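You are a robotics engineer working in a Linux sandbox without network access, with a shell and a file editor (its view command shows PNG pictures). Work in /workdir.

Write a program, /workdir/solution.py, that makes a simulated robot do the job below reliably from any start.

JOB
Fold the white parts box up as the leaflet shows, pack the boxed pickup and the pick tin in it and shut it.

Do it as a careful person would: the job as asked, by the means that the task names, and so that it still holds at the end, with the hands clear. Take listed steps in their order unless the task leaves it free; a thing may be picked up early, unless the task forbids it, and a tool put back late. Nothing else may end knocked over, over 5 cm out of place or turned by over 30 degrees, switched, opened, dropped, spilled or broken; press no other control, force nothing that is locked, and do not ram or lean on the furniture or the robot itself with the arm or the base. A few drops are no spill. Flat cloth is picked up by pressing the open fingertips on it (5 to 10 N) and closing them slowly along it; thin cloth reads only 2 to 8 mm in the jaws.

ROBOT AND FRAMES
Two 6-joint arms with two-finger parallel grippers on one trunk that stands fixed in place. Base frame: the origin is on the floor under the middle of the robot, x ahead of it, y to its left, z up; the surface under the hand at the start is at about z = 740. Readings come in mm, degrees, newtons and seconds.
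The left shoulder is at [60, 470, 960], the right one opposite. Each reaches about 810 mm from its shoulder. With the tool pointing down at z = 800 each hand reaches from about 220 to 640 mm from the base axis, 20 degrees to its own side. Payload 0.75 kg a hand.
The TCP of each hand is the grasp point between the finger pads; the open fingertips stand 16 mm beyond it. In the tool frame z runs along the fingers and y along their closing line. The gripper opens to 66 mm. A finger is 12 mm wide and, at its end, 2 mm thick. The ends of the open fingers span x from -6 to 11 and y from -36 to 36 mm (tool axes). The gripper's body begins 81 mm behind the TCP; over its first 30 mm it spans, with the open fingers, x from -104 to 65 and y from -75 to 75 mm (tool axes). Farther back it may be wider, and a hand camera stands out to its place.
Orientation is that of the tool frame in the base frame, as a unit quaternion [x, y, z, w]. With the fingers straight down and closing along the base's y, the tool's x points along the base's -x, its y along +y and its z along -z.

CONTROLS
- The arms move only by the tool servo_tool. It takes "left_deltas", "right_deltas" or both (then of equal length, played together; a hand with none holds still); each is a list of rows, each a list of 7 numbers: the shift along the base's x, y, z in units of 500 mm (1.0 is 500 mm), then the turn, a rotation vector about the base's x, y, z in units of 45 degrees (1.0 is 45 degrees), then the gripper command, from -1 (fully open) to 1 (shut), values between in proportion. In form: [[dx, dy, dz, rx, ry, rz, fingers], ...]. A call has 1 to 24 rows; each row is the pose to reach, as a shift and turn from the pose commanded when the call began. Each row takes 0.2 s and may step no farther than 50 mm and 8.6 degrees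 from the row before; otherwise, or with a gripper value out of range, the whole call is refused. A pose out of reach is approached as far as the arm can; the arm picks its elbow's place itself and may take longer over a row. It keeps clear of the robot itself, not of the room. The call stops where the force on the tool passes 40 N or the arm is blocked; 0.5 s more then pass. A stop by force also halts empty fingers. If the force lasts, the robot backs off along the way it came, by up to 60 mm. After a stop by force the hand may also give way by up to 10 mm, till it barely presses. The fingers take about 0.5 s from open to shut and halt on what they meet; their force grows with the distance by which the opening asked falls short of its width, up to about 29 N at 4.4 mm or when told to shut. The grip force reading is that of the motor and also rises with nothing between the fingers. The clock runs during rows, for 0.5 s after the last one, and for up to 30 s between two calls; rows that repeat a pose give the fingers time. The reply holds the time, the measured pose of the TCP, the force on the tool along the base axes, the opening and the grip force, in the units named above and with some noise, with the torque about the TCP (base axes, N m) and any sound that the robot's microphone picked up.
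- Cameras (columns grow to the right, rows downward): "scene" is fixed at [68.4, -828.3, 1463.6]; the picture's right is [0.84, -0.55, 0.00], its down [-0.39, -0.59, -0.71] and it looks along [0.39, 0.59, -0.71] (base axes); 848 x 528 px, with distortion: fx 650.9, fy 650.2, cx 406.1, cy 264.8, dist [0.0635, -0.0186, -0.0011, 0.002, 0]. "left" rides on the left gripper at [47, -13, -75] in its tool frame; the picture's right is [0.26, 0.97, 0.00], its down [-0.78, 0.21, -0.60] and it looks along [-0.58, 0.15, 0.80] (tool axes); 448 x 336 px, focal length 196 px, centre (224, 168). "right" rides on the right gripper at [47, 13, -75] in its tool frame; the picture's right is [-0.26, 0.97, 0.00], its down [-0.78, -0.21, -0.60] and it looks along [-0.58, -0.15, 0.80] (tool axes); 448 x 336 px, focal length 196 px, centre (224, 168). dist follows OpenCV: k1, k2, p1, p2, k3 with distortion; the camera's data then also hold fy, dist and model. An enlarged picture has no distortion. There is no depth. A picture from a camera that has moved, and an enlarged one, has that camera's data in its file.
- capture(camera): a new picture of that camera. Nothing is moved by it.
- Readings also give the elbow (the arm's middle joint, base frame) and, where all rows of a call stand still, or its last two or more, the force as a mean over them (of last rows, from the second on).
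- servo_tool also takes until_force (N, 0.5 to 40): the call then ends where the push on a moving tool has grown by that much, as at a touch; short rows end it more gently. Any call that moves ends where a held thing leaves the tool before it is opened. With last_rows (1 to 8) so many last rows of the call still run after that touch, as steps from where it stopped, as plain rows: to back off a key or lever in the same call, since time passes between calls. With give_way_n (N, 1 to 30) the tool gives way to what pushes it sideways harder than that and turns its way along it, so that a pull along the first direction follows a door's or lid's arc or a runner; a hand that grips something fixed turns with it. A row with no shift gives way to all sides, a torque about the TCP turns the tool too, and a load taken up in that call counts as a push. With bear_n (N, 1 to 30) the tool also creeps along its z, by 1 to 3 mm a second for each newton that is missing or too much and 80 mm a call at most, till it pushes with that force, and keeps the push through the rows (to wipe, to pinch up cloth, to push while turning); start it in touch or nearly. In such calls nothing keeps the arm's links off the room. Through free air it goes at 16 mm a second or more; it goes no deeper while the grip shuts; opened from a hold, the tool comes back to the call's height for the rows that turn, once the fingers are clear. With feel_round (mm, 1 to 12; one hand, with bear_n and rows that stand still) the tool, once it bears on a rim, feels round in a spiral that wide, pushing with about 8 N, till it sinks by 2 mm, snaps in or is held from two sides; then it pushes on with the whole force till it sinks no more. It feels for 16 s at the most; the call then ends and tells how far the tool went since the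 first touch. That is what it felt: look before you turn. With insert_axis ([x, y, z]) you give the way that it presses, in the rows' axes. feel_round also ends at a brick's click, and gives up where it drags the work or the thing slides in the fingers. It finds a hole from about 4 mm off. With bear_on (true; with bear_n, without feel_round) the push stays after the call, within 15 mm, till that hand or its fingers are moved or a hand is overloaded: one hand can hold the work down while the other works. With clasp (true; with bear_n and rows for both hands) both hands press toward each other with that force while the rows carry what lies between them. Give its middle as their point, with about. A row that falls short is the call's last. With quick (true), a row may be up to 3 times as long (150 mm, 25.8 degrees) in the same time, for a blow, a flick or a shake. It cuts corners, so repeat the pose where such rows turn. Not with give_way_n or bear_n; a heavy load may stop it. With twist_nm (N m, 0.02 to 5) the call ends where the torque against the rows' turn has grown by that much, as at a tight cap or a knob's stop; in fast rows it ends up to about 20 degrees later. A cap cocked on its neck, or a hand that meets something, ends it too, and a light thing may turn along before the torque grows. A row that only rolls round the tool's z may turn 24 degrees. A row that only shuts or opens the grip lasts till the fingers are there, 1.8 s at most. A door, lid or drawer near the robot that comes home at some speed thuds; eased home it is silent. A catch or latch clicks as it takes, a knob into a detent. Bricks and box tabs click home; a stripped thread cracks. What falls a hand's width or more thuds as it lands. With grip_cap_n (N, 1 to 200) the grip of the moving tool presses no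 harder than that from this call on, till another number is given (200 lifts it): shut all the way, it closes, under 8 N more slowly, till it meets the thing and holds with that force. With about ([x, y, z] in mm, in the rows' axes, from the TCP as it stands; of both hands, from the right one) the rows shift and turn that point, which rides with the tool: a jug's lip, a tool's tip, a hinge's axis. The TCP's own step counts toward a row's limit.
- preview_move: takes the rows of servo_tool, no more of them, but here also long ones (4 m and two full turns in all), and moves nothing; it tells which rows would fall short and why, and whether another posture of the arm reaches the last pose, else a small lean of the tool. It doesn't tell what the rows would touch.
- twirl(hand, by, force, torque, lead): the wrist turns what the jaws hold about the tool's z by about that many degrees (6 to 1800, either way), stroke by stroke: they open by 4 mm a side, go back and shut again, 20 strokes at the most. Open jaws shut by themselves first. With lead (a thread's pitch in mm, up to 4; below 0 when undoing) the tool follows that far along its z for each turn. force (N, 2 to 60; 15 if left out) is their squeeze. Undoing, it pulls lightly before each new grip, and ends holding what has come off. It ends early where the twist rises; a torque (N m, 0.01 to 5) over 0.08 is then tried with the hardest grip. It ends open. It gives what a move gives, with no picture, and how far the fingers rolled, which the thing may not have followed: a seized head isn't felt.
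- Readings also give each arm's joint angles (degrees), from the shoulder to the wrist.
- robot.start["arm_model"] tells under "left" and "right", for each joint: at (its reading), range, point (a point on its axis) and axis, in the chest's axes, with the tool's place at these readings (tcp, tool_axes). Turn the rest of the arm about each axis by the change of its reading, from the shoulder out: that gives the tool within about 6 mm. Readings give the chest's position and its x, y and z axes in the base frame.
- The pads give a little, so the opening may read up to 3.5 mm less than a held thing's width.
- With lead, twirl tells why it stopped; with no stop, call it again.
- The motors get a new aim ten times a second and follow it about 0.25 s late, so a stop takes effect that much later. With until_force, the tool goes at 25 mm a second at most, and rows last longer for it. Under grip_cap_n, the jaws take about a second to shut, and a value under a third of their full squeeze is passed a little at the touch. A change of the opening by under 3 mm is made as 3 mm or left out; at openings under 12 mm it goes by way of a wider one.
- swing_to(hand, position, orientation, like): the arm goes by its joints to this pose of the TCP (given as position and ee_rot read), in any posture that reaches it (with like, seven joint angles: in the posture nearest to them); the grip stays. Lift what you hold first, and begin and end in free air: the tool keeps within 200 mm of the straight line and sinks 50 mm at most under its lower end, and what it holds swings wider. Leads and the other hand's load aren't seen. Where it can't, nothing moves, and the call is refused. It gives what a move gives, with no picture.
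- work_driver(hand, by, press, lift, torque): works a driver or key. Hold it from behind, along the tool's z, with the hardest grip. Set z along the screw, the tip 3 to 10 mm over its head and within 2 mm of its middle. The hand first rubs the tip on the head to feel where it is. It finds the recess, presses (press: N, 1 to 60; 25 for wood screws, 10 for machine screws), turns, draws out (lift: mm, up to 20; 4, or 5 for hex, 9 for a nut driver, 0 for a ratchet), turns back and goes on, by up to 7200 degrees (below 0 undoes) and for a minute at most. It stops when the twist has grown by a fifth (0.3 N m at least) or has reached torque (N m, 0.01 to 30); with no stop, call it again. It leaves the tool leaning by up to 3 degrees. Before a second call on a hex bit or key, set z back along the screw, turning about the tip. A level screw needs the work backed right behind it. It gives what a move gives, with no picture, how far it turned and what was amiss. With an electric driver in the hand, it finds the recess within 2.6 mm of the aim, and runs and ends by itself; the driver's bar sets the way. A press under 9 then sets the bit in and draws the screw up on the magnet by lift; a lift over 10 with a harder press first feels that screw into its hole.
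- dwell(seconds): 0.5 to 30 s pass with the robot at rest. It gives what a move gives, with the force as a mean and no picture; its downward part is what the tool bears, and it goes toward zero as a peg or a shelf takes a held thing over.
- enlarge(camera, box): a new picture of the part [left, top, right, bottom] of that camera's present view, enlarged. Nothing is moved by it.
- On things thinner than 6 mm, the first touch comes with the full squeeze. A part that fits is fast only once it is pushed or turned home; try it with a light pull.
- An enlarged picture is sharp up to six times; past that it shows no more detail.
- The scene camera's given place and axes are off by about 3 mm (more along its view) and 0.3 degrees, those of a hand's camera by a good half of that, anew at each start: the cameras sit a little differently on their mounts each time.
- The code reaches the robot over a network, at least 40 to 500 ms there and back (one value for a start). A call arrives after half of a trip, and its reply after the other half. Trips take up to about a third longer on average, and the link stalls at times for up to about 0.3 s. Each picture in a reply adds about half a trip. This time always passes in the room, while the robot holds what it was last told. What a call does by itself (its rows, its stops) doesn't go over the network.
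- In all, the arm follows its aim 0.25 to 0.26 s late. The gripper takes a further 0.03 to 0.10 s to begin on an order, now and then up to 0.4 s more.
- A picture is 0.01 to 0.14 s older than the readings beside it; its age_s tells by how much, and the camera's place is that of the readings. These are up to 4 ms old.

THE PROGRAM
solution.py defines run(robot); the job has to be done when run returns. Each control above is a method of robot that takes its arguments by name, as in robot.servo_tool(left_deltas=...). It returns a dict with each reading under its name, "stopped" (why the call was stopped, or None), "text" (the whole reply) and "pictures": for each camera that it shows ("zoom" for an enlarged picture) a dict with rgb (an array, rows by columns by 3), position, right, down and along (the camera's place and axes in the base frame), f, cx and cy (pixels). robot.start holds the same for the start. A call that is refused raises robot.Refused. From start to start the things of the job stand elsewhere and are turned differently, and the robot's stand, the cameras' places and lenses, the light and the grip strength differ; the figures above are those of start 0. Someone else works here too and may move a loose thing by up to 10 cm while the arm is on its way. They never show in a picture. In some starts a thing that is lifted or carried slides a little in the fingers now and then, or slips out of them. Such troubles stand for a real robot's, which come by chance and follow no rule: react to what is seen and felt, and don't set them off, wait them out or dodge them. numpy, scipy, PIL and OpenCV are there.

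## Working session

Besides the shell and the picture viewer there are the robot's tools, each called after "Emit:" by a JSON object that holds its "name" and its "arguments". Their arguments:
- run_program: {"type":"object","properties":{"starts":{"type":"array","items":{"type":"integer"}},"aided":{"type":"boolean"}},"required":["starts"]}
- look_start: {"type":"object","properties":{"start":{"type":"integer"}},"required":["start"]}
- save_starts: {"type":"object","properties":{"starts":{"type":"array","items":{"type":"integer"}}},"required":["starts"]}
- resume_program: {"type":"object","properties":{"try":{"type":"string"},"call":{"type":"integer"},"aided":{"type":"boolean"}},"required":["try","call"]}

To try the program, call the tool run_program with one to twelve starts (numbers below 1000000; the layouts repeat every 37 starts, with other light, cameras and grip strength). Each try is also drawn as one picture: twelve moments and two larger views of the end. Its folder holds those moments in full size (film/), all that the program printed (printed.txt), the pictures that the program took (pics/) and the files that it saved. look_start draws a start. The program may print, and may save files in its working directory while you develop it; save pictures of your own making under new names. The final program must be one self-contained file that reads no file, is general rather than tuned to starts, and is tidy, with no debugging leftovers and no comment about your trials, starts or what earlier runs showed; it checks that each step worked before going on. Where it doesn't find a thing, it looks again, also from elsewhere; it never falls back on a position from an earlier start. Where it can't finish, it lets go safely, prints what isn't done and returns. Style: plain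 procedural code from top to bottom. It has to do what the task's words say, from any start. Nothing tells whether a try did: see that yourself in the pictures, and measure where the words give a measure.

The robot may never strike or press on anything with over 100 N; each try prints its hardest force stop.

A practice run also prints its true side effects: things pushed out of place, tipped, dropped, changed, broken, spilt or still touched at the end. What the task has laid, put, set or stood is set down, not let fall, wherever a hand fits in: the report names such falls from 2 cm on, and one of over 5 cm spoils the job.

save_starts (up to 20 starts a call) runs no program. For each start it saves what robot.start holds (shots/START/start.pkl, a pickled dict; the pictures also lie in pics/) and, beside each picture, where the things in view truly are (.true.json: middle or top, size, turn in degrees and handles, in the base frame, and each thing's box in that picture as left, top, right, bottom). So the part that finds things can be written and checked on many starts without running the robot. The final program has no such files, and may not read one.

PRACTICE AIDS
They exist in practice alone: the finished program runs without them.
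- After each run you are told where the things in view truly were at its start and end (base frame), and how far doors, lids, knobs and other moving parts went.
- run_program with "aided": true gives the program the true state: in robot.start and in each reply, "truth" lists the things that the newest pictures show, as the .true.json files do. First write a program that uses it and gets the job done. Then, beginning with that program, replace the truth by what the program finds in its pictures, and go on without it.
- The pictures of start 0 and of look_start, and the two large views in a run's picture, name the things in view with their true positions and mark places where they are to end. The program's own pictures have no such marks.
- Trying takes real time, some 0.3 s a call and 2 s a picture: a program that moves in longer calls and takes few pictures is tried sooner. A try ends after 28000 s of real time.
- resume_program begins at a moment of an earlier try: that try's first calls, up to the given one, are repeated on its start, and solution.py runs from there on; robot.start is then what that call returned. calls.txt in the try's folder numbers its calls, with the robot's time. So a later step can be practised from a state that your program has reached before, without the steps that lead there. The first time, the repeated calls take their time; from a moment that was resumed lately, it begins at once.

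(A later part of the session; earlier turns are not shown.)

Emit:
{"name": "run_program", "arguments": {"starts": [279,282,285,288,291,293,294,296,297,300], "aided": false}}

```text
start 279: the program ran to its end; ended at 1989 s after 830 calls; force stops 0; side effects: none; picture: runs/084_start279/film.png
truly, at the start (base frame, mm): white parts box middle [412.0, -108.0, 741.0], turned 159.0 degrees; boxed pickup middle [570.0, 203.0, 750.0], turned -9.0 degrees; white parts box inside top [412.0, -109.0, 743.0], turned 159.0 degrees; pick tin middle [411.0, 214.0, 749.0], turned -64.0 degrees; white parts box right back ear middle [269.0, -166.0, 741.0], turned to 0.0 degrees (shut 90.0, open 0.0); white parts box right side middle [308.0, -67.0, 741.0], turned to 0.0 degrees (shut 90.0, open 0.0); white parts box back wall middle [373.0, -208.0, 741.0], turned to -0.0 degrees (shut 90.0, open 0.0); green power plug middle [433.0, 338.0, 745.0], turned -90.0 degrees; white parts box right front ear middle [347.0, 33.0, 741.0], turned to -0.0 degrees (shut 90.0, open 0.0); white parts box right lid wing middle [240.0, -269.0, 741.0], turned to 0.0 degrees (shut 90.0, open 0.0); green power lead middle [340.0, 371.0, 743.0]; white parts box lid middle [336.0, -303.0, 741.0], turned to 0.0 degrees (shut 90.0, open 0.0); white parts box inner wall middle [472.0, 45.0, 741.0], turned to -0.0 degrees (shut 90.0, open 0.0); white parts box front wall middle [451.0, -8.0, 741.0], turned to -0.0 degrees (shut 90.0, open 0.0); white parts box left back ear middle [478.0, -248.0, 741.0], turned to 0.0 degrees (shut 90.0, open 0.0); white parts box wall top middle [462.0, 19.0, 741.0], turned to -0.0 degrees (shut 90.0, open 0.0)
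truly, at the end (base frame, mm): white parts box middle [397.0, -35.0, 741.0], turned 179.0 degrees; boxed pickup middle [360.0, -43.0, 753.0], turned -91.0 degrees; white parts box inside top [397.0, -37.0, 743.0], turned 179.0 degrees; red jack plug middle [423.0, 477.0, 747.0], turned -90.0 degrees; green power lead middle [340.0, 371.0, 743.0]; bush nut middle [291.0, -605.0, 753.0], turned -90.0 degrees; green power plug middle [433.0, 402.0, 745.0], turned -90.0 degrees; bush nut middle [291.0, -647.0, 753.0], turned -90.0 degrees; green power plug middle [433.0, 338.0, 745.0], turned -90.0 degrees; bush nut middle [291.0, -689.0, 753.0], turned -90.0 degrees; peg board middle [274.0, -710.0, 749.0], turned -90.0 degrees; white parts box right back ear middle [337.0, -113.0, 767.0], turned to 89.5 degrees (shut 90.0, open 0.0); white parts box back wall middle [395.0, -118.0, 767.0], turned to 87.7 degrees (shut 90.0, open 0.0)
truly, parts that move: white parts box right back ear turns from 90 (shut) to 0 (open) degrees: 0 at the start, -44 to 172 on the way, 89.5 at the end; white parts box right side turns from 90 (shut) to 0 (open) degrees: 0 at the start, 0 to 153.2 on the way, 89.7 at the end; white parts box back wall turns from 90 (shut) to 0 (open) degrees: -0 at the start, -0.1 to 90.7 on the way, 87.7 at the end; white parts box right front ear turns from 90 (shut) to 0 (open) degrees: -0 at the start, -43.7 to 172 on the way, 89.6 at the end; white parts box right lid wing turns from 90 (shut) to 0 (open) degrees: 0 at the start, 0 to 172 on the way, 94.5 at the end; white parts box lid turns from 90 (shut) to 0 (open) degrees: 0 at the start, -0.2 to 94.8 on the way, 94.8 at the end; white parts box inner wall turns from 90 (shut) to 0 (open) degrees: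 -0 at the start, -0 to 108.7 on the way, 84.9 at the end; white parts box front wall turns from 90 (shut) to 0 (open) degrees: -0 at the start, -0.2 to 90.6 on the way, 89.5 at the end
The box is folded, packed and shut.

start 282: the program ran to its end; ended at 1690 s after 752 calls; force stops 1, the hardest at 40 N; side effects: none; picture: runs/084_start282/film.png
truly, at the start (base frame, mm): white parts box middle [397.0, -102.0, 741.0], turned 179.0 degrees; boxed pickup middle [383.0, 270.0, 750.0], turned -114.0 degrees; white parts box inside top [397.0, -104.0, 743.0], turned 179.0 degrees; pick tin middle [516.0, 239.0, 749.0], turned 179.0 degrees; white parts box inner wall middle [401.0, 63.0, 741.0], turned to -0.0 degrees (shut 90.0, open 0.0); white parts box wall top middle [401.0, 34.0, 741.0], turned to -0.0 degrees (shut 90.0, open 0.0); white parts box right side middle [285.0, -99.0, 741.0], turned to -0.0 degrees (shut 90.0, open 0.0); white parts box right front ear middle [288.0, 8.0, 741.0], turned to -0.0 degrees (shut 90.0, open 0.0); white parts box front wall middle [400.0, 5.0, 741.0], turned to -0.0 degrees (shut 90.0, open 0.0); white parts box right back ear middle [283.0, -206.0, 741.0], turned to 0.0 degrees (shut 90.0, open 0.0); green power lead middle [390.0, 421.0, 743.0]; white parts box left front ear middle [512.0, 3.0, 741.0], turned to -0.0 degrees (shut 90.0, open 0.0); white parts box back wall middle [395.0, -209.0, 741.0], turned to -0.0 degrees (shut 90.0, open 0.0); green power plug middle [483.0, 452.0, 745.0], turned -90.0 degrees; white parts box right lid wing middle [291.0, -312.0, 741.0], turned to 0.0 degrees (shut 90.0, open 0.0); white parts box left side middle [510.0, -105.0, 741.0],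 turned to 0.0 degrees (shut 90.0, open 0.0)
truly, at the end (base frame, mm): white parts box middle [393.0, -40.0, 741.0], turned 179.0 degrees; white parts box inside top [393.0, -42.0, 743.0], turned 179.0 degrees; bush nut middle [341.0, -555.0, 753.0], turned -90.0 degrees; green power lead middle [390.0, 421.0, 743.0]; bush nut middle [341.0, -597.0, 753.0], turned -90.0 degrees; bush nut middle [341.0, -639.0, 753.0], turned -90.0 degrees; red jack plug middle [473.0, 527.0, 747.0], turned -90.0 degrees; green power plug middle [483.0, 452.0, 745.0], turned -90.0 degrees; peg board middle [324.0, -660.0, 749.0], turned -90.0 degrees; green power plug middle [483.0, 388.0, 745.0], turned -90.0 degrees; white parts box back wall middle [391.0, -123.0, 767.0], turned to 87.7 degrees (shut 90.0, open 0.0); machine head middle [327.0, -833.0, 759.0], turned 90.0 degrees
truly, parts that move: white parts box inner wall turns from 90 (shut) to 0 (open) degrees: -0 at the start, -0.1 to 108.5 on the way, 88.1 at the end; white parts box wall top turns from 90 (shut) to 0 (open) degrees: -0 at the start, -0.2 to 97.7 on the way, 91.1 at the end; white parts box right side turns from 90 (shut) to 0 (open) degrees: -0 at the start, -0 to 160.4 on the way, 90.5 at the end; white parts box right front ear turns from 90 (shut) to 0 (open) degrees: -0 at the start, -67.1 to 172 on the way, 89.6 at the end; white parts box front wall turns from 90 (shut) to 0 (open) degrees: -0 at the start, -0.2 to 89.9 on the way, 89.5 at the end; white parts box right back ear turns from 90 (shut) to 0 (open) degrees: 0 at the start, -67.3 to 172 on the way, 89.5 at the end; white parts box left front ear turns from 90 (shut) to 0 (open) degrees: -0 at the start, -55.5 to 172 on the way,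 89.6 at the end; white parts box back wall turns from 90 (shut) to 0 (open) degrees: -0 at the start, -0.6 to 90.6 on the way, 87.7 at the end
The box is folded, packed and shut.

start 285: the program ran to its end; ended at 2219 s after 911 calls; force stops 2, the hardest at 40 N; side effects: none; picture: runs/084_start285/film.png
truly, at the start (base frame, mm): white parts box middle [454.0, -173.0, 741.0], turned -153.0 degrees; boxed pickup middle [450.0, 178.0, 750.0], turned -52.0 degrees; white parts box inside top [455.0, -174.0, 743.0], turned -153.0 degrees; pick tin middle [486.0, 75.0, 749.0], turned 117.0 degrees; white parts box right side middle [354.0, -223.0, 741.0], turned to -0.0 degrees (shut 90.0, open 0.0); white parts box right front ear middle [306.0, -127.0, 741.0], turned to -0.0 degrees (shut 90.0, open 0.0); white parts box front wall middle [406.0, -77.0, 741.0], turned to -0.0 degrees (shut 90.0, open 0.0); white parts box right back ear middle [402.0, -319.0, 741.0], turned to 0.0 degrees (shut 90.0, open 0.0); white parts box wall top middle [393.0, -51.0, 741.0], turned to -0.0 degrees (shut 90.0, open 0.0); white parts box back wall middle [502.0, -269.0, 741.0], turned to -0.0 degrees (shut 90.0, open 0.0); white parts box inner wall middle [380.0, -26.0, 741.0], turned to -0.0 degrees (shut 90.0, open 0.0); white parts box left side middle [554.0, -123.0, 741.0], turned to 0.0 degrees (shut 90.0, open 0.0); white parts box left front ear middle [506.0, -27.0, 741.0], turned to -0.0 degrees (shut 90.0, open 0.0); white parts box left back ear middle [602.0, -218.0, 741.0], turned to 0.0 degrees (shut 90.0, open 0.0); white parts box right lid wing middle [458.0, -408.0, 741.0], turned to 0.0 degrees (shut 90.0, open 0.0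); green power lead middle [390.0, 321.0, 743.0]
truly, at the end (base frame, mm): white parts box middle [396.0, -36.0, 741.0], turned 179.0 degrees; white parts box inside top [396.0, -38.0, 743.0], turned 179.0 degrees; red jack plug middle [473.0, 427.0, 747.0], turned -90.0 degrees; bush nut middle [341.0, -655.0, 753.0], turned -90.0 degrees; green power lead middle [390.0, 321.0, 743.0]; green power plug middle [483.0, 352.0, 745.0], turned -90.0 degrees; bush nut middle [341.0, -697.0, 753.0], turned -90.0 degrees; green power plug middle [483.0, 288.0, 745.0], turned -90.0 degrees; bush nut middle [341.0, -739.0, 753.0], turned -90.0 degrees; peg board middle [324.0, -760.0, 749.0], turned -90.0 degrees; white parts box right back ear middle [336.0, -113.0, 767.0], turned to 89.5 degrees (shut 90.0, open 0.0); white parts box back wall middle [394.0, -119.0, 767.0], turned to 87.7 degrees (shut 90.0, open 0.0)
truly, parts that move: white parts box right side turns from 90 (shut) to 0 (open) degrees: -0 at the start, -0 to 155.7 on the way, 89.9 at the end; white parts box right front ear turns from 90 (shut) to 0 (open) degrees: -0 at the start, -51.8 to 172 on the way, 89.6 at the end; white parts box front wall turns from 90 (shut) to 0 (open) degrees: -0 at the start, -0.2 to 90.6 on the way, 89.5 at the end; white parts box right back ear turns from 90 (shut) to 0 (open) degrees: 0 at the start, -52.1 to 172 on the way, 89.5 at the end; white parts box wall top turns from 90 (shut) to 0 (open) degrees: -0 at the start, -0.2 to 97.3 on the way, 92.8 at the end; white parts box back wall turns from 90 (shut) to 0 (open) degrees: -0 at the start, -0.3 to 90.6 on the way, 87.7 at the end; white parts box inner wall turns from 90 (shut) to 0 (open) degrees: -0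 at the start, -0.2 to 108.6 on the way, 86.4 at the end; white parts box left side turns from 90 (shut) to 0 (open) degrees: 0 at the start, 0 to 154 on the way, 90.7 at the end
The box is folded, packed and shut.

start 288: the program ran to its end; ended at 1843 s after 871 calls; force stops 1, the hardest at 40 N; side effects: none; picture: runs/084_start288/film.png
truly, at the start (base frame, mm): white parts box middle [374.0, -83.0, 741.0], turned 164.0 degrees; boxed pickup middle [576.0, 208.0, 750.0], turned 103.0 degrees; white parts box inside top [374.0, -84.0, 743.0], turned 164.0 degrees; pick tin middle [338.0, 214.0, 749.0], turned 31.0 degrees; white parts box right side middle [266.0, -53.0, 741.0], turned to -0.0 degrees (shut 90.0, open 0.0); white parts box back wall middle [345.0, -186.0, 741.0], turned to -0.0 degrees (shut 90.0, open 0.0); white parts box right back ear middle [238.0, -156.0, 741.0], turned to 0.0 degrees (shut 90.0, open 0.0); white parts box front wall middle [403.0, 21.0, 741.0], turned to -0.0 degrees (shut 90.0, open 0.0); white parts box left side middle [482.0, -113.0, 741.0], turned to 0.0 degrees (shut 90.0, open 0.0); white parts box right front ear middle [295.0, 51.0, 741.0], turned to -0.0 degrees (shut 90.0, open 0.0); white parts box wall top middle [411.0, 48.0, 741.0], turned to -0.0 degrees (shut 90.0, open 0.0); white parts box left back ear middle [453.0, -216.0, 741.0], turned to 0.0 degrees (shut 90.0, open 0.0); white parts box inner wall middle [418.0, 76.0, 741.0], turned to -0.0 degrees (shut 90.0, open 0.0); white parts box left front ear middle [511.0, -9.0, 741.0], turned to -0.0 degrees (shut 90.0, open 0.0); white parts box lid middle [318.0, -284.0, 741.0], turned to 0.0 degrees (shut 90.0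, open 0.0); white parts box right lid wing middle [219.0, -260.0, 741.0], turned to 0.0 degrees (shut 90.0, open 0.0)
truly, at the end (base frame, mm): white parts box middle [388.0, -41.0, 741.0], turned 179.0 degrees; white parts box inside top [388.0, -43.0, 743.0], turned 179.0 degrees; green power lead middle [340.0, 371.0, 743.0]; red jack plug middle [423.0, 477.0, 747.0], turned -90.0 degrees; bush nut middle [291.0, -605.0, 753.0], turned -90.0 degrees; green power plug middle [433.0, 402.0, 745.0], turned -90.0 degrees; bush nut middle [291.0, -647.0, 753.0], turned -90.0 degrees; green power plug middle [433.0, 338.0, 745.0], turned -90.0 degrees; bush nut middle [291.0, -689.0, 753.0], turned -90.0 degrees; peg board middle [274.0, -710.0, 749.0], turned -90.0 degrees; white parts box right back ear middle [329.0, -119.0, 767.0], turned to 89.5 degrees (shut 90.0, open 0.0); white parts box back wall middle [387.0, -124.0, 767.0], turned to 87.6 degrees (shut 90.0, open 0.0)
truly, parts that move: white parts box right side turns from 90 (shut) to 0 (open) degrees: -0 at the start, -0 to 154.9 on the way, 89.6 at the end; white parts box back wall turns from 90 (shut) to 0 (open) degrees: -0 at the start, -0.2 to 90.6 on the way, 87.6 at the end; white parts box right back ear turns from 90 (shut) to 0 (open) degrees: 0 at the start, -49.6 to 172 on the way, 89.5 at the end; white parts box front wall turns from 90 (shut) to 0 (open) degrees: -0 at the start, -0.2 to 90.6 on the way, 89.5 at the end; white parts box left side turns from 90 (shut) to 0 (open) degrees: 0 at the start, 0 to 160.2 on the way, 91.2 at the end; white parts box right front ear turns from 90 (shut) to 0 (open) degrees: -0 at the start, -49.3 to 172 on the way, 89.6 at the end; white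 parts box wall top turns from 90 (shut) to 0 (open) degrees: -0 at the start, -0 to 97 on the way, 92.4 at the end; white parts box left back ear turns from 90 (shut) to 0 (open) degrees: 0 at the start, -67.1 to 172 on the way, 90.4 at the end
Trying to shut the lid: the right hand cannot reach its work.
The box is folded, packed and shut.

start 291: the program ran to its end; ended at 1738 s after 861 calls; force stops 0; side effects: none; picture: runs/084_start291/film.png
truly, at the start (base frame, mm): white parts box middle [380.0, -82.0, 741.0], turned -175.0 degrees; boxed pickup middle [499.0, 181.0, 750.0], turned 1.0 degrees; white parts box inside top [380.0, -84.0, 743.0], turned -175.0 degrees; pick tin middle [324.0, 248.0, 749.0], turned -24.0 degrees; white parts box right side middle [268.0, -92.0, 741.0], turned to -0.0 degrees (shut 90.0, open 0.0); white parts box back wall middle [390.0, -189.0, 741.0], turned to -0.0 degrees (shut 90.0, open 0.0); white parts box right back ear middle [278.0, -199.0, 741.0], turned to 0.0 degrees (shut 90.0, open 0.0); white parts box front wall middle [370.0, 25.0, 741.0], turned to -0.0 degrees (shut 90.0, open 0.0); white parts box right front ear middle [259.0, 15.0, 741.0], turned to -0.0 degrees (shut 90.0, open 0.0); white parts box inner wall middle [365.0, 82.0, 741.0], turned to -0.0 degrees (shut 90.0, open 0.0); white parts box left side middle [492.0, -72.0, 741.0], turned to 0.0 degrees (shut 90.0, open 0.0); white parts box wall top middle [368.0, 54.0, 741.0], turned to -0.0 degrees (shut 90.0, open 0.0); white parts box lid middle [399.0, -290.0, 741.0], turned to 0.0 degrees (shut 90.0, open 0.0); white parts box right lid wing middle [298.0, -303.0, 741.0], turned to 0.0 degrees (shut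 90.0, open 0.0); white parts box left back ear middle [501.0, -178.0, 741.0], turned to 0.0 degrees (shut 90.0, open 0.0); white parts box left front ear middle [482.0, 35.0, 741.0], turned to -0.0 degrees (shut 90.0, open 0.0)
truly, at the end (base frame, mm): white parts box middle [393.0, -39.0, 741.0], turned 178.0 degrees; white parts box inside top [393.0, -41.0, 743.0], turned 178.0 degrees; green power lead middle [340.0, 371.0, 743.0]; red jack plug middle [423.0, 477.0, 747.0], turned -90.0 degrees; bush nut middle [291.0, -605.0, 753.0], turned -90.0 degrees; green power plug middle [433.0, 402.0, 745.0], turned -90.0 degrees; bush nut middle [291.0, -647.0, 753.0], turned -90.0 degrees; green power plug middle [433.0, 338.0, 745.0], turned -90.0 degrees; bush nut middle [291.0, -689.0, 753.0], turned -90.0 degrees; peg board middle [274.0, -710.0, 749.0], turned -90.0 degrees; white parts box right back ear middle [333.0, -116.0, 766.0], turned to 89.6 degrees (shut 90.0, open 0.0); white parts box back wall middle [391.0, -122.0, 767.0], turned to 87.7 degrees (shut 90.0, open 0.0)
truly, parts that move: white parts box right side turns from 90 (shut) to 0 (open) degrees: -0 at the start, -0 to 161.1 on the way, 91.1 at the end; white parts box back wall turns from 90 (shut) to 0 (open) degrees: -0 at the start, -0.8 to 90.7 on the way, 87.7 at the end; white parts box right back ear turns from 90 (shut) to 0 (open) degrees: 0 at the start, -70.9 to 172 on the way, 89.6 at the end; white parts box front wall turns from 90 (shut) to 0 (open) degrees: -0 at the start, -0.2 to 90.6 on the way, 89.5 at the end; white parts box right front ear turns from 90 (shut) to 0 (open) degrees: -0 at the start, -70.7 to 172 on the way, 89.6 at the end; white parts box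 inner wall turns from 90 (shut) to 0 (open) degrees: -0 at the start, -0.2 to 108 on the way, 84.9 at the end; white parts box left side turns from 90 (shut) to 0 (open) degrees: 0 at the start, 0 to 153.6 on the way, 89.8 at the end; white parts box wall top turns from 90 (shut) to 0 (open) degrees: -0 at the start, -0 to 98.2 on the way, 94.3 at the end
The box is folded, packed and shut.

start 293: the program ran to its end; ended at 1077 s after 516 calls; force stops 1, the hardest at 40 N; side effects: none; picture: runs/084_start293/film.png
truly, at the start (base frame, mm): white parts box middle [274.0, -198.0, 741.0], turned -149.0 degrees; boxed pickup middle [546.0, 23.0, 750.0], turned -62.0 degrees; white parts box inside top [275.0, -200.0, 743.0], turned -149.0 degrees; pick tin middle [370.0, 66.0, 749.0], turned -158.0 degrees; white parts box lid middle [383.0, -377.0, 741.0], turned to 0.0 degrees (shut 90.0, open 0.0); white parts box back wall middle [330.0, -290.0, 741.0], turned to -0.0 degrees (shut 90.0, open 0.0); white parts box right lid wing middle [298.0, -433.0, 741.0], turned to 0.0 degrees (shut 90.0, open 0.0); white parts box left lid wing middle [472.0, -327.0, 741.0], turned to 0.0 degrees (shut 90.0, open 0.0); leaflet middle [597.0, -274.0, 873.0], turned -78.0 degrees; white parts box lid flap middle [434.0, -461.0, 741.0], turned to 0.0 degrees (shut 90.0, open 0.0); white parts box right back ear middle [234.0, -348.0, 741.0], turned to 0.0 degrees (shut 90.0, open 0.0); white parts box left front ear middle [314.0, -48.0, 741.0], turned to -0.0 degrees (shut 90.0, open 0.0); white parts box left back ear middle [425.0, -231.0, 741.0], turned to 0.0 degrees (shut 90.0, open 0.0); white parts box inner wall middle [189.0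, -58.0, 741.0], turned to -0.0 degrees (shut 90.0, open 0.0); white parts box wall top middle [204.0, -82.0, 741.0], turned to -0.0 degrees (shut 90.0, open 0.0); white parts box front wall middle [219.0, -107.0, 741.0], turned to -0.0 degrees (shut 90.0, open 0.0)
truly, at the end (base frame, mm): white parts box middle [389.0, 3.0, 741.0], turned 180.0 degrees; boxed pickup middle [531.0, 188.0, 750.0], turned -90.0 degrees; white parts box inside top [389.0, 1.0, 743.0], turned 180.0 degrees; pick tin middle [418.0, 220.0, 749.0], turned -8.0 degrees; red jack plug middle [323.0, 377.0, 747.0], turned -90.0 degrees; bush nut middle [191.0, -705.0, 753.0], turned -90.0 degrees; green power plug middle [333.0, 302.0, 745.0], turned -90.0 degrees; bush nut middle [191.0, -747.0, 753.0], turned -90.0 degrees; green power lead middle [240.0, 271.0, 743.0]; green power plug middle [333.0, 238.0, 745.0], turned -90.0 degrees; bush nut middle [191.0, -789.0, 753.0], turned -90.0 degrees; peg board middle [174.0, -810.0, 749.0], turned -90.0 degrees; white parts box lid flap middle [388.0, -304.0, 742.0], turned to 0.4 degrees (shut 90.0, open 0.0); wiring chart middle [636.0, 550.0, 873.0], turned -90.0 degrees; white parts box inner wall middle [390.0, 168.0, 742.0], turned to 0.0 degrees (shut 90.0, open 0.0); white parts box wall top middle [390.0, 139.0, 742.0], turned to 0.9 degrees (shut 90.0, open 0.0)
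truly, parts that move: white parts box lid turns from 90 (shut) to 0 (open) degrees: 0 at the start, -0.2 to 0.1 on the way, -0.1 at the end; white parts box back wall turns from 90 (shut) to 0 (open) degrees: -0 at the start, -0.1 to 0.2 on the way, 0.1 at the end; white parts box right lid wing turns from 90 (shut) to 0 (open) degrees: 0 at the start, 0 to 0.3 on the way, 0.3 at the end; white parts box left lid wing turns from 90 (shut) to 0 (open) degrees: 0 at the start, 0 to 0.3 on the way, 0.3 at the end; white parts box lid flap turns from 90 (shut) to 0 (open) degrees: 0 at the start, 0 to 0.4 on the way, 0.4 at the end; white parts box right back ear turns from 90 (shut) to 0 (open) degrees: 0 at the start, -62.1 to 172 on the way, 93.1 at the end; white parts box left front ear turns from 90 (shut) to 0 (open) degrees: -0 at the start, -46.4 to 172 on the way, 93.6 at the end; white parts box left back ear turns from 90 (shut) to 0 (open) degrees: 0 at the start, -46.7 to 172 on the way, 92.4 at the end
Trying to turn in the near front ear: the right hand meets something on its way.
Trying to turn in the near front ear: the right hand meets something on its way.
Trying to turn in the near front ear: the right hand meets something on its way.
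Trying to turn in the near front ear: the right hand meets something on its way.
Not done: turn in the near front ear, close the front wall, raise the near wing, raise the far wing, raise the flap, pack the box, shut the lid

start 294: the program ran to its end; ended at 1780 s after 850 calls; force stops 0; side effects: none; picture: runs/084_start294/film.png
truly, at the start (base frame, mm): white parts box middle [341.0, -118.0, 741.0], turned -176.0 degrees; boxed pickup middle [466.0, 150.0, 750.0], turned 146.0 degrees; white parts box inside top [341.0, -119.0, 743.0], turned -176.0 degrees; pick tin middle [343.0, 167.0, 749.0], turned -48.0 degrees; white parts box back wall middle [349.0, -225.0, 741.0], turned to -0.0 degrees (shut 90.0, open 0.0); white parts box right side middle [229.0, -126.0, 741.0], turned to -0.0 degrees (shut 90.0, open 0.0); white parts box front wall middle [332.0, -11.0, 741.0], turned to -0.0 degrees (shut 90.0, open 0.0); white parts box right back ear middle [237.0, -233.0, 741.0], turned to 0.0 degrees (shut 90.0, open 0.0); white parts box left side middle [452.0, -109.0, 741.0], turned to 0.0 degrees (shut 90.0, open 0.0); white parts box wall top middle [330.0, 18.0, 741.0], turned to -0.0 degrees (shut 90.0, open 0.0); white parts box left back ear middle [460.0, -216.0, 741.0], turned to 0.0 degrees (shut 90.0, open 0.0); white parts box right front ear middle [221.0, -19.0, 741.0], turned to -0.0 degrees (shut 90.0, open 0.0); white parts box left front ear middle [444.0, -2.0, 741.0], turned to -0.0 degrees (shut 90.0, open 0.0); white parts box inner wall middle [328.0, 46.0, 741.0], turned to -0.0 degrees (shut 90.0, open 0.0); green power plug middle [433.0, 338.0, 745.0], turned -90.0 degrees; white parts box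 lid middle [356.0, -326.0, 741.0], turned to 0.0 degrees (shut 90.0, open 0.0)
truly, at the end (base frame, mm): white parts box middle [395.0, -45.0, 741.0], turned 180.0 degrees; white parts box inside top [395.0, -47.0, 743.0], turned 180.0 degrees; red jack plug middle [423.0, 477.0, 747.0], turned -90.0 degrees; green power lead middle [340.0, 371.0, 743.0]; bush nut middle [291.0, -605.0, 753.0], turned -90.0 degrees; green power plug middle [433.0, 402.0, 745.0], turned -90.0 degrees; bush nut middle [291.0, -647.0, 753.0], turned -90.0 degrees; green power plug middle [433.0, 338.0, 745.0], turned -90.0 degrees; bush nut middle [291.0, -689.0, 753.0], turned -90.0 degrees; peg board middle [274.0, -710.0, 749.0], turned -90.0 degrees; white parts box back wall middle [395.0, -128.0, 767.0], turned to 87.7 degrees (shut 90.0, open 0.0)
truly, parts that move: white parts box back wall turns from 90 (shut) to 0 (open) degrees: -0 at the start, -0.3 to 90.6 on the way, 87.7 at the end; white parts box right side turns from 90 (shut) to 0 (open) degrees: -0 at the start, -0 to 160.7 on the way, 90.1 at the end; white parts box front wall turns from 90 (shut) to 0 (open) degrees: -0 at the start, -0.2 to 90.6 on the way, 89.4 at the end; white parts box right back ear turns from 90 (shut) to 0 (open) degrees: 0 at the start, -70.1 to 172 on the way, 89.5 at the end; white parts box left side turns from 90 (shut) to 0 (open) degrees: 0 at the start, 0 to 152.5 on the way, 89.7 at the end; white parts box wall top turns from 90 (shut) to 0 (open) degrees: -0 at the start, -0 to 97.5 on the way, 91.2 at the end; white parts box left back ear turns from 90 (shut) to 0 (open) degrees: 0 at the start, -41.4 to 172 on the way, 89.5 at the end; white parts box right front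 ear turns from 90 (shut) to 0 (open) degrees: -0 at the start, -69.8 to 172 on the way, 89.6 at the end
The box is folded, packed and shut.

start 296: the program ran to its end; ended at 1721 s after 824 calls; force stops 1, the hardest at 40 N; side effects: none; picture: runs/084_start296/film.png
truly, at the start (base frame, mm): white parts box middle [440.0, -264.0, 741.0], turned 179.0 degrees; boxed pickup middle [420.0, 114.0, 750.0], turned 105.0 degrees; white parts box inside top [440.0, -266.0, 743.0], turned 179.0 degrees; pick tin middle [436.0, -1.0, 749.0], turned -179.0 degrees; white parts box back wall middle [438.0, -372.0, 741.0], turned to -0.0 degrees (shut 90.0, open 0.0); white parts box lid middle [437.0, -474.0, 741.0], turned to 0.0 degrees (shut 90.0, open 0.0); white parts box left back ear middle [550.0, -373.0, 741.0], turned to 0.0 degrees (shut 90.0, open 0.0); white parts box right back ear middle [326.0, -370.0, 741.0], turned to 0.0 degrees (shut 90.0, open 0.0); white parts box left lid wing middle [539.0, -478.0, 741.0], turned to 0.0 degrees (shut 90.0, open 0.0); white parts box right lid wing middle [335.0, -475.0, 741.0], turned to 0.0 degrees (shut 90.0, open 0.0); white parts box lid flap middle [436.0, -571.0, 741.0], turned to 0.0 degrees (shut 90.0, open 0.0); white parts box left side middle [552.0, -266.0, 741.0], turned to 0.0 degrees (shut 90.0, open 0.0); white parts box right side middle [328.0, -263.0, 741.0], turned to 0.0 degrees (shut 90.0, open 0.0); white parts box front wall middle [441.0, -157.0, 741.0], turned to -0.0 degrees (shut 90.0, open 0.0); white parts box left front ear middle [553.0, -158.0, 741.0], turned to -0.0 degrees (shut 90.0, open 0.0); white parts box right front ear middle [329.0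, -155.0, 741.0], turned to -0.0 degrees (shut 90.0, open 0.0)
truly, at the end (base frame, mm): white parts box middle [399.0, -45.0, 741.0], turned -179.0 degrees; white parts box inside top [399.0, -47.0, 743.0], turned -179.0 degrees; red jack plug middle [423.0, 377.0, 747.0], turned -90.0 degrees; green power lead middle [340.0, 271.0, 743.0]; green power plug middle [433.0, 302.0, 745.0], turned -90.0 degrees; bush nut middle [291.0, -705.0, 753.0], turned -90.0 degrees; bush nut middle [291.0, -747.0, 753.0], turned -90.0 degrees; green power plug middle [433.0, 238.0, 745.0], turned -90.0 degrees; bush nut middle [291.0, -789.0, 753.0], turned -90.0 degrees; peg board middle [274.0, -810.0, 749.0], turned -90.0 degrees; white parts box right back ear middle [343.0, -125.0, 767.0], turned to 89.6 degrees (shut 90.0, open 0.0); white parts box back wall middle [401.0, -128.0, 767.0], turned to 87.7 degrees (shut 90.0, open 0.0)
truly, parts that move: white parts box back wall turns from 90 (shut) to 0 (open) degrees: -0 at the start, -0.2 to 90.5 on the way, 87.7 at the end; white parts box lid turns from 90 (shut) to 0 (open) degrees: 0 at the start, -0.4 to 94.8 on the way, 94.8 at the end; white parts box left back ear turns from 90 (shut) to 0 (open) degrees: 0 at the start, -45.6 to 172 on the way, 89.5 at the end; white parts box right back ear turns from 90 (shut) to 0 (open) degrees: 0 at the start, -68.7 to 159.1 on the way, 89.6 at the end; white parts box left lid wing turns from 90 (shut) to 0 (open) degrees: 0 at the start, 0 to 168.2 on the way, 94.5 at the end; white parts box right lid wing turns from 90 (shut) to 0 (open) degrees: 0 at the start, 0 to 168.3 on the way, 92.7 at the end; white parts box lid flap turns from 90 (shut) to 0 (open) degrees: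 0 at the start, 0 to 111.4 on the way, 85 at the end; white parts box left side turns from 90 (shut) to 0 (open) degrees: 0 at the start, 0 to 153.8 on the way, 89.8 at the end
The box is folded, packed and shut.

start 297: the program ran to its end; ended at 1904 s after 842 calls; force stops 1, the hardest at 40 N; side effects: none; picture: runs/084_start297/film.png
truly, at the start (base frame, mm): white parts box middle [272.0, -65.0, 741.0], turned -168.0 degrees; boxed pickup middle [474.0, 171.0, 750.0], turned 11.0 degrees; white parts box inside top [272.0, -66.0, 743.0], turned -168.0 degrees; pick tin middle [357.0, 183.0, 749.0], turned 129.0 degrees; white parts box back wall middle [295.0, -170.0, 741.0], turned to -0.0 degrees (shut 90.0, open 0.0); white parts box left back ear middle [404.0, -146.0, 741.0], turned to 0.0 degrees (shut 90.0, open 0.0); white parts box left side middle [382.0, -41.0, 741.0], turned to 0.0 degrees (shut 90.0, open 0.0); white parts box lid middle [316.0, -269.0, 741.0], turned to 0.0 degrees (shut 90.0, open 0.0); white parts box left lid wing middle [416.0, -251.0, 741.0], turned to 0.0 degrees (shut 90.0, open 0.0); white parts box right back ear middle [185.0, -193.0, 741.0], turned to 0.0 degrees (shut 90.0, open 0.0); green power plug middle [383.0, 288.0, 745.0], turned -90.0 degrees; white parts box right side middle [162.0, -88.0, 741.0], turned to -0.0 degrees (shut 90.0, open 0.0); white parts box front wall middle [250.0, 40.0, 741.0], turned to -0.0 degrees (shut 90.0, open 0.0); white parts box left front ear middle [359.0, 64.0, 741.0], turned to -0.0 degrees (shut 90.0, open 0.0); green power lead middle [290.0, 321.0, 743.0]; green power plug middle [383.0, 352.0, 745.0], turned -90.0 degrees
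truly, at the end (base frame, mm): white parts box middle [400.0, -34.0, 741.0], turned 179.0 degrees; white parts box inside top [400.0, -36.0, 743.0], turned 179.0 degrees; red jack plug middle [373.0, 427.0, 747.0], turned -90.0 degrees; green power plug middle [383.0, 352.0, 745.0], turned -90.0 degrees; green power lead middle [290.0, 321.0, 743.0]; bush nut middle [241.0, -655.0, 753.0], turned -90.0 degrees; green power plug middle [383.0, 288.0, 745.0], turned -90.0 degrees; bush nut middle [241.0, -697.0, 753.0], turned -90.0 degrees; bush nut middle [241.0, -739.0, 753.0], turned -90.0 degrees; peg board middle [224.0, -760.0, 749.0], turned -90.0 degrees; white parts box right back ear middle [340.0, -112.0, 767.0], turned to 89.5 degrees (shut 90.0, open 0.0); white parts box back wall middle [398.0, -117.0, 767.0], turned to 87.7 degrees (shut 90.0, open 0.0); wiring chart middle [686.0, 600.0, 873.0], turned -90.0 degrees
truly, parts that move: white parts box back wall turns from 90 (shut) to 0 (open) degrees: -0 at the start, -0.3 to 90.6 on the way, 87.7 at the end; white parts box left back ear turns from 90 (shut) to 0 (open) degrees: 0 at the start, -44.3 to 172 on the way, 89.5 at the end; white parts box left side turns from 90 (shut) to 0 (open) degrees: 0 at the start, 0 to 153.3 on the way, 89.9 at the end; white parts box lid turns from 90 (shut) to 0 (open) degrees: 0 at the start, -0.2 to 94.8 on the way, 94.8 at the end; white parts box left lid wing turns from 90 (shut) to 0 (open) degrees: 0 at the start, 0 to 171.9 on the way, 91.6 at the end; white parts box right back ear turns from 90 (shut) to 0 (open) degrees: 0 at the start, -50.7 to 172 on the way, 89.5 at the end; white parts box right side turns from 90 (shut) to 0 (open) degrees: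 -0 at the start, -0 to 154.9 on the way, 89.9 at the end; white parts box front wall turns from 90 (shut) to 0 (open) degrees: -0 at the start, -0.2 to 90.6 on the way, 89.4 at the end
carrying the tin: the left hand was stopped on its way
The box is folded, packed and shut.

start 300: the program ran to its end; ended at 1685 s after 744 calls; force stops 0; side effects: none; picture: runs/084_start300/film.png
truly, at the start (base frame, mm): white parts box middle [328.0, -105.0, 741.0], turned 172.0 degrees; boxed pickup middle [554.0, 213.0, 750.0], turned -171.0 degrees; white parts box inside top [328.0, -107.0, 743.0], turned 172.0 degrees; pick tin middle [377.0, 276.0, 749.0], turned -58.0 degrees; white parts box right side middle [217.0, -89.0, 741.0], turned to -0.0 degrees (shut 90.0, open 0.0); white parts box right back ear middle [202.0, -195.0, 741.0], turned to 0.0 degrees (shut 90.0, open 0.0); white parts box back wall middle [312.0, -212.0, 741.0], turned to -0.0 degrees (shut 90.0, open 0.0); white parts box inner wall middle [351.0, 58.0, 741.0], turned to -0.0 degrees (shut 90.0, open 0.0); white parts box right front ear middle [232.0, 17.0, 741.0], turned to -0.0 degrees (shut 90.0, open 0.0); white parts box front wall middle [343.0, 1.0, 741.0], turned to -0.0 degrees (shut 90.0, open 0.0); white parts box wall top middle [347.0, 29.0, 741.0], turned to -0.0 degrees (shut 90.0, open 0.0); white parts box left side middle [439.0, -121.0, 741.0], turned to 0.0 degrees (shut 90.0, open 0.0); white parts box left back ear middle [423.0, -227.0, 741.0], turned to 0.0 degrees (shut 90.0, open 0.0); white parts box lid middle [298.0, -313.0, 741.0], turned to 0.0 degrees (shut 90.0, open 0.0); white parts box right lid wing middle [197.0,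 -301.0, 741.0], turned to 0.0 degrees (shut 90.0, open 0.0); white parts box left front ear middle [454.0, -15.0, 741.0], turned to -0.0 degrees (shut 90.0, open 0.0)
truly, at the end (base frame, mm): white parts box middle [398.0, -43.0, 741.0], turned -179.0 degrees; white parts box inside top [398.0, -45.0, 743.0], turned -179.0 degrees; bush nut middle [291.0, -555.0, 753.0], turned -90.0 degrees; green power lead middle [340.0, 421.0, 743.0]; bush nut middle [291.0, -597.0, 753.0], turned -90.0 degrees; red jack plug middle [423.0, 527.0, 747.0], turned -90.0 degrees; green power plug middle [433.0, 452.0, 745.0], turned -90.0 degrees; bush nut middle [291.0, -639.0, 753.0], turned -90.0 degrees; green power plug middle [433.0, 388.0, 745.0], turned -90.0 degrees; peg board middle [274.0, -660.0, 749.0], turned -90.0 degrees; white parts box back wall middle [400.0, -126.0, 767.0], turned to 87.7 degrees (shut 90.0, open 0.0); machine head middle [276.0, -833.0, 759.0], turned 90.0 degrees
truly, parts that move: white parts box right side turns from 90 (shut) to 0 (open) degrees: -0 at the start, -0 to 160.5 on the way, 89.7 at the end; white parts box right back ear turns from 90 (shut) to 0 (open) degrees: 0 at the start, -70.4 to 157.5 on the way, 89.7 at the end; white parts box back wall turns from 90 (shut) to 0 (open) degrees: -0 at the start, -0.1 to 90.5 on the way, 87.7 at the end; white parts box inner wall turns from 90 (shut) to 0 (open) degrees: -0 at the start, -0 to 109.8 on the way, 94.8 at the end; white parts box right front ear turns from 90 (shut) to 0 (open) degrees: -0 at the start, -70.2 to 172 on the way, 89.6 at the end; white parts box front wall turns from 90 (shut) to 0 (open) degrees: -0 at the start, -0.2 to 90.6 on the way, 89.5 at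 the end; white parts box wall top turns from 90 (shut) to 0 (open) degrees: -0 at the start, -0.1 to 97.2 on the way, 84.4 at the end; white parts box left side turns from 90 (shut) to 0 (open) degrees: 0 at the start, 0 to 154.3 on the way, 90.5 at the end
The box is folded, packed and shut.
```

```bash
cd /workdir && cmp solution.py bak/final_1631.py && cmp solution.py runs/084_start300/solution.py && echo same; python3 - <<'E'
import glob
from PIL import Image, ImageDraw
tiles=[]
for s in [279,282,285,288,291,293,294,296,297,300]:
    im=Image.open(sorted(glob.glob(f'runs/084_start{s}/film/11_*.png'))[0]).convert('RGB')
    w,h=im.size
    c=im.crop((int(w*.22),int(h*.2),int(w*.80),int(h*.88))).resize((440,323))
    ImageDraw.Draw(c).text((4,4),str(s),fill=(255,255,0)); tiles.append(c)
M=Image.new('RGB',(440*4,323*3))
for i,t in enumerate(tiles): M.paste(t,((i%4)*440,(i//4)*323))
M.save('/tmp/ends.png')
E
```

```text
same
```

View /tmp/ends.png

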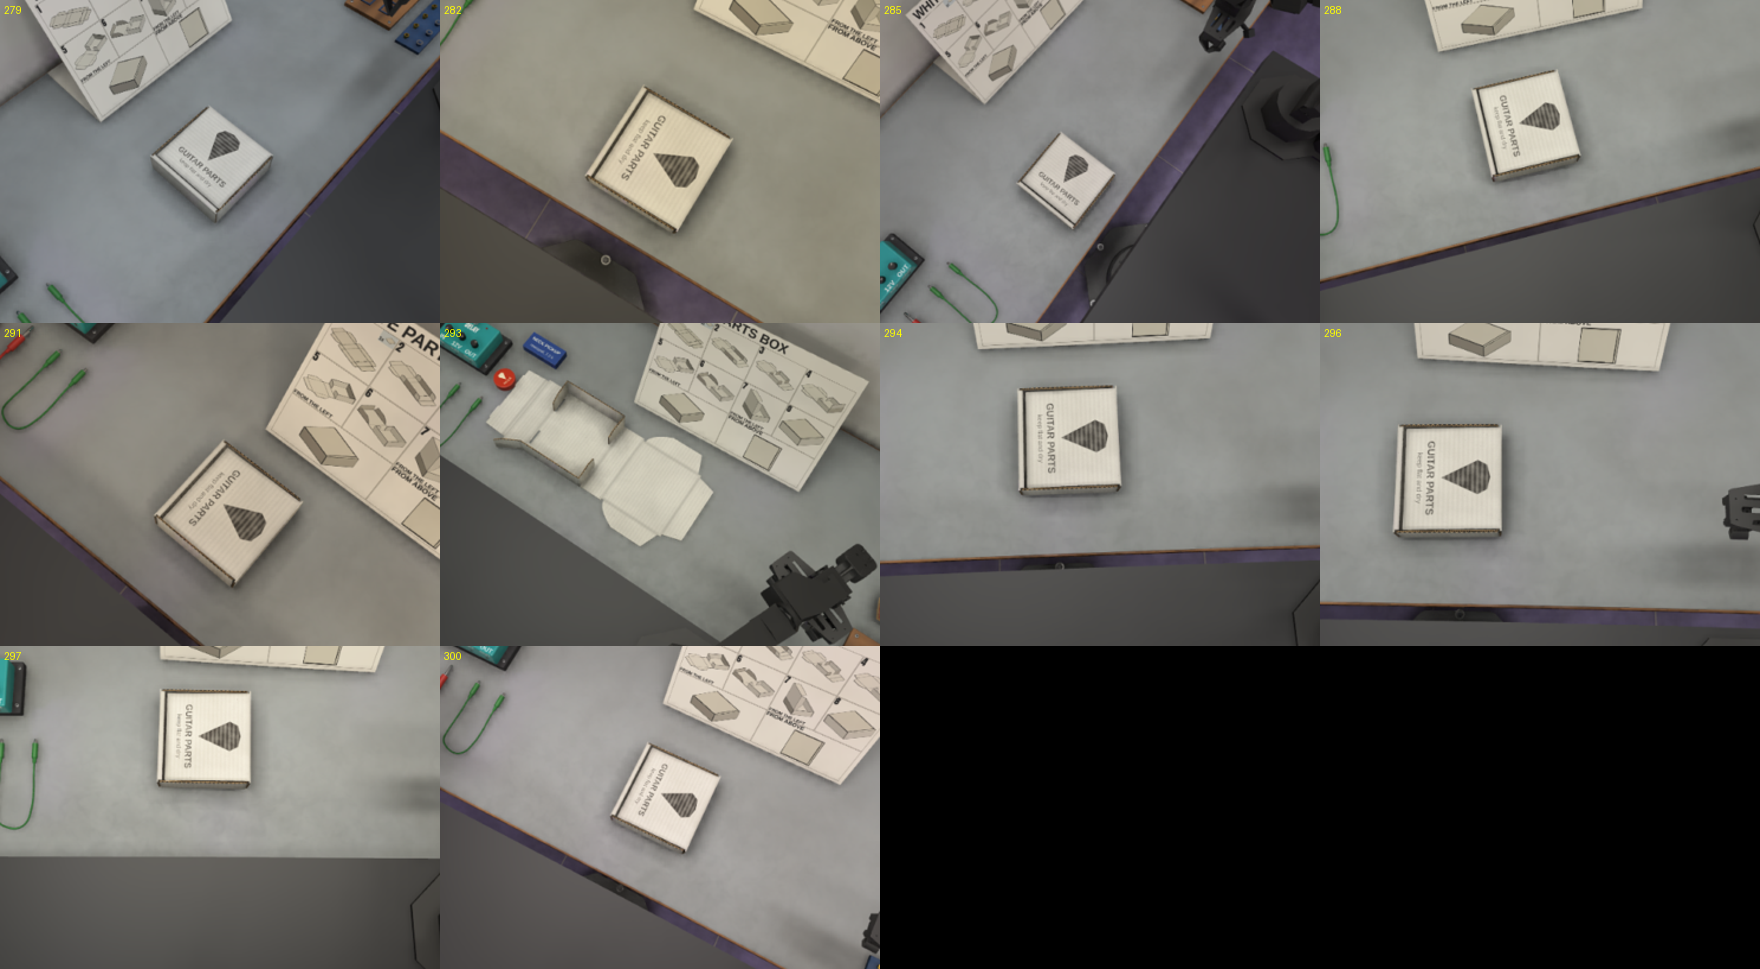

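View /workdir/runs/084_start293/film.png

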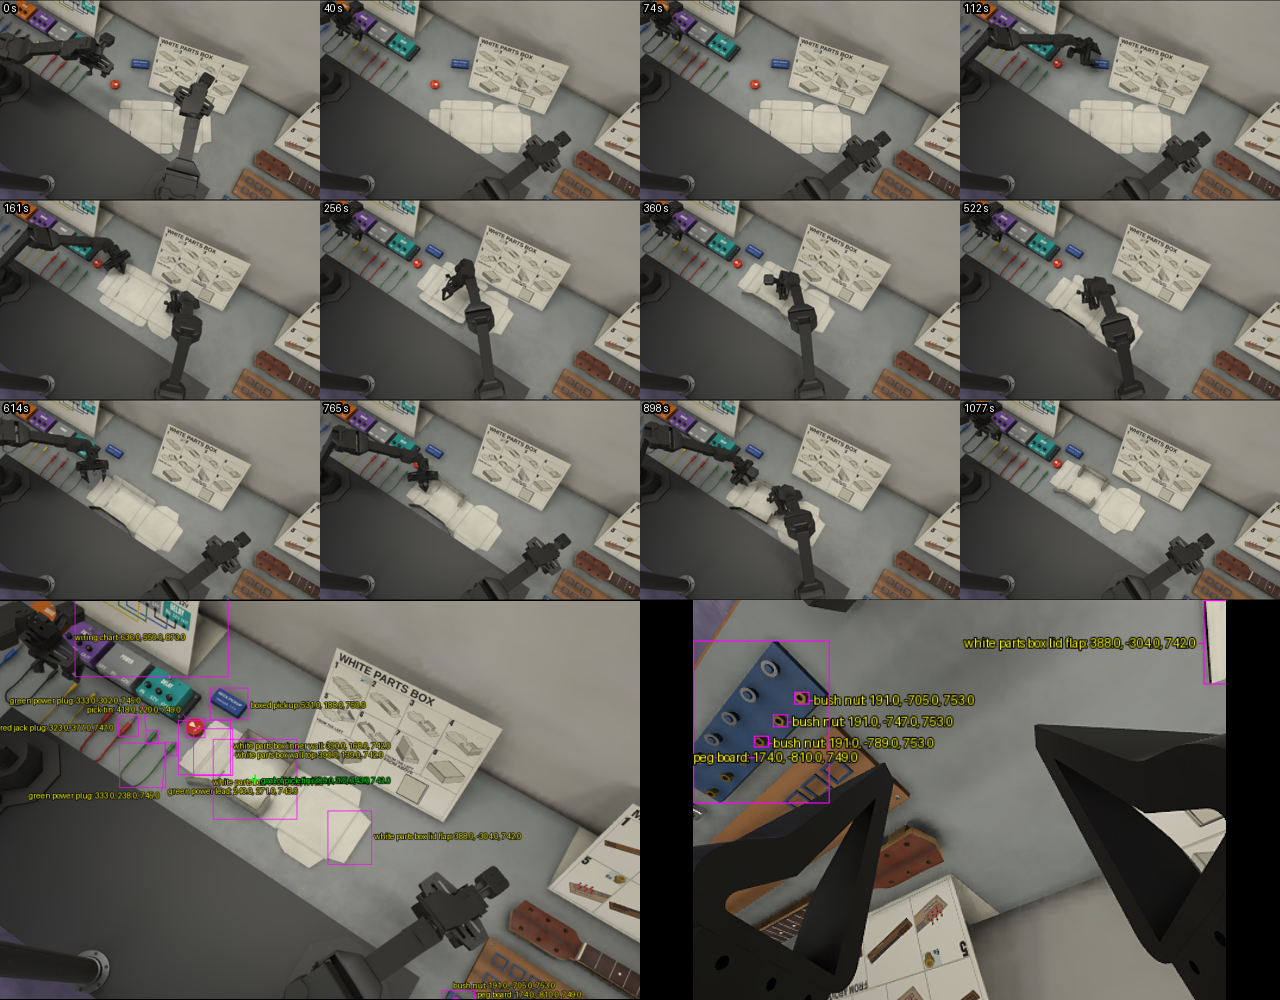

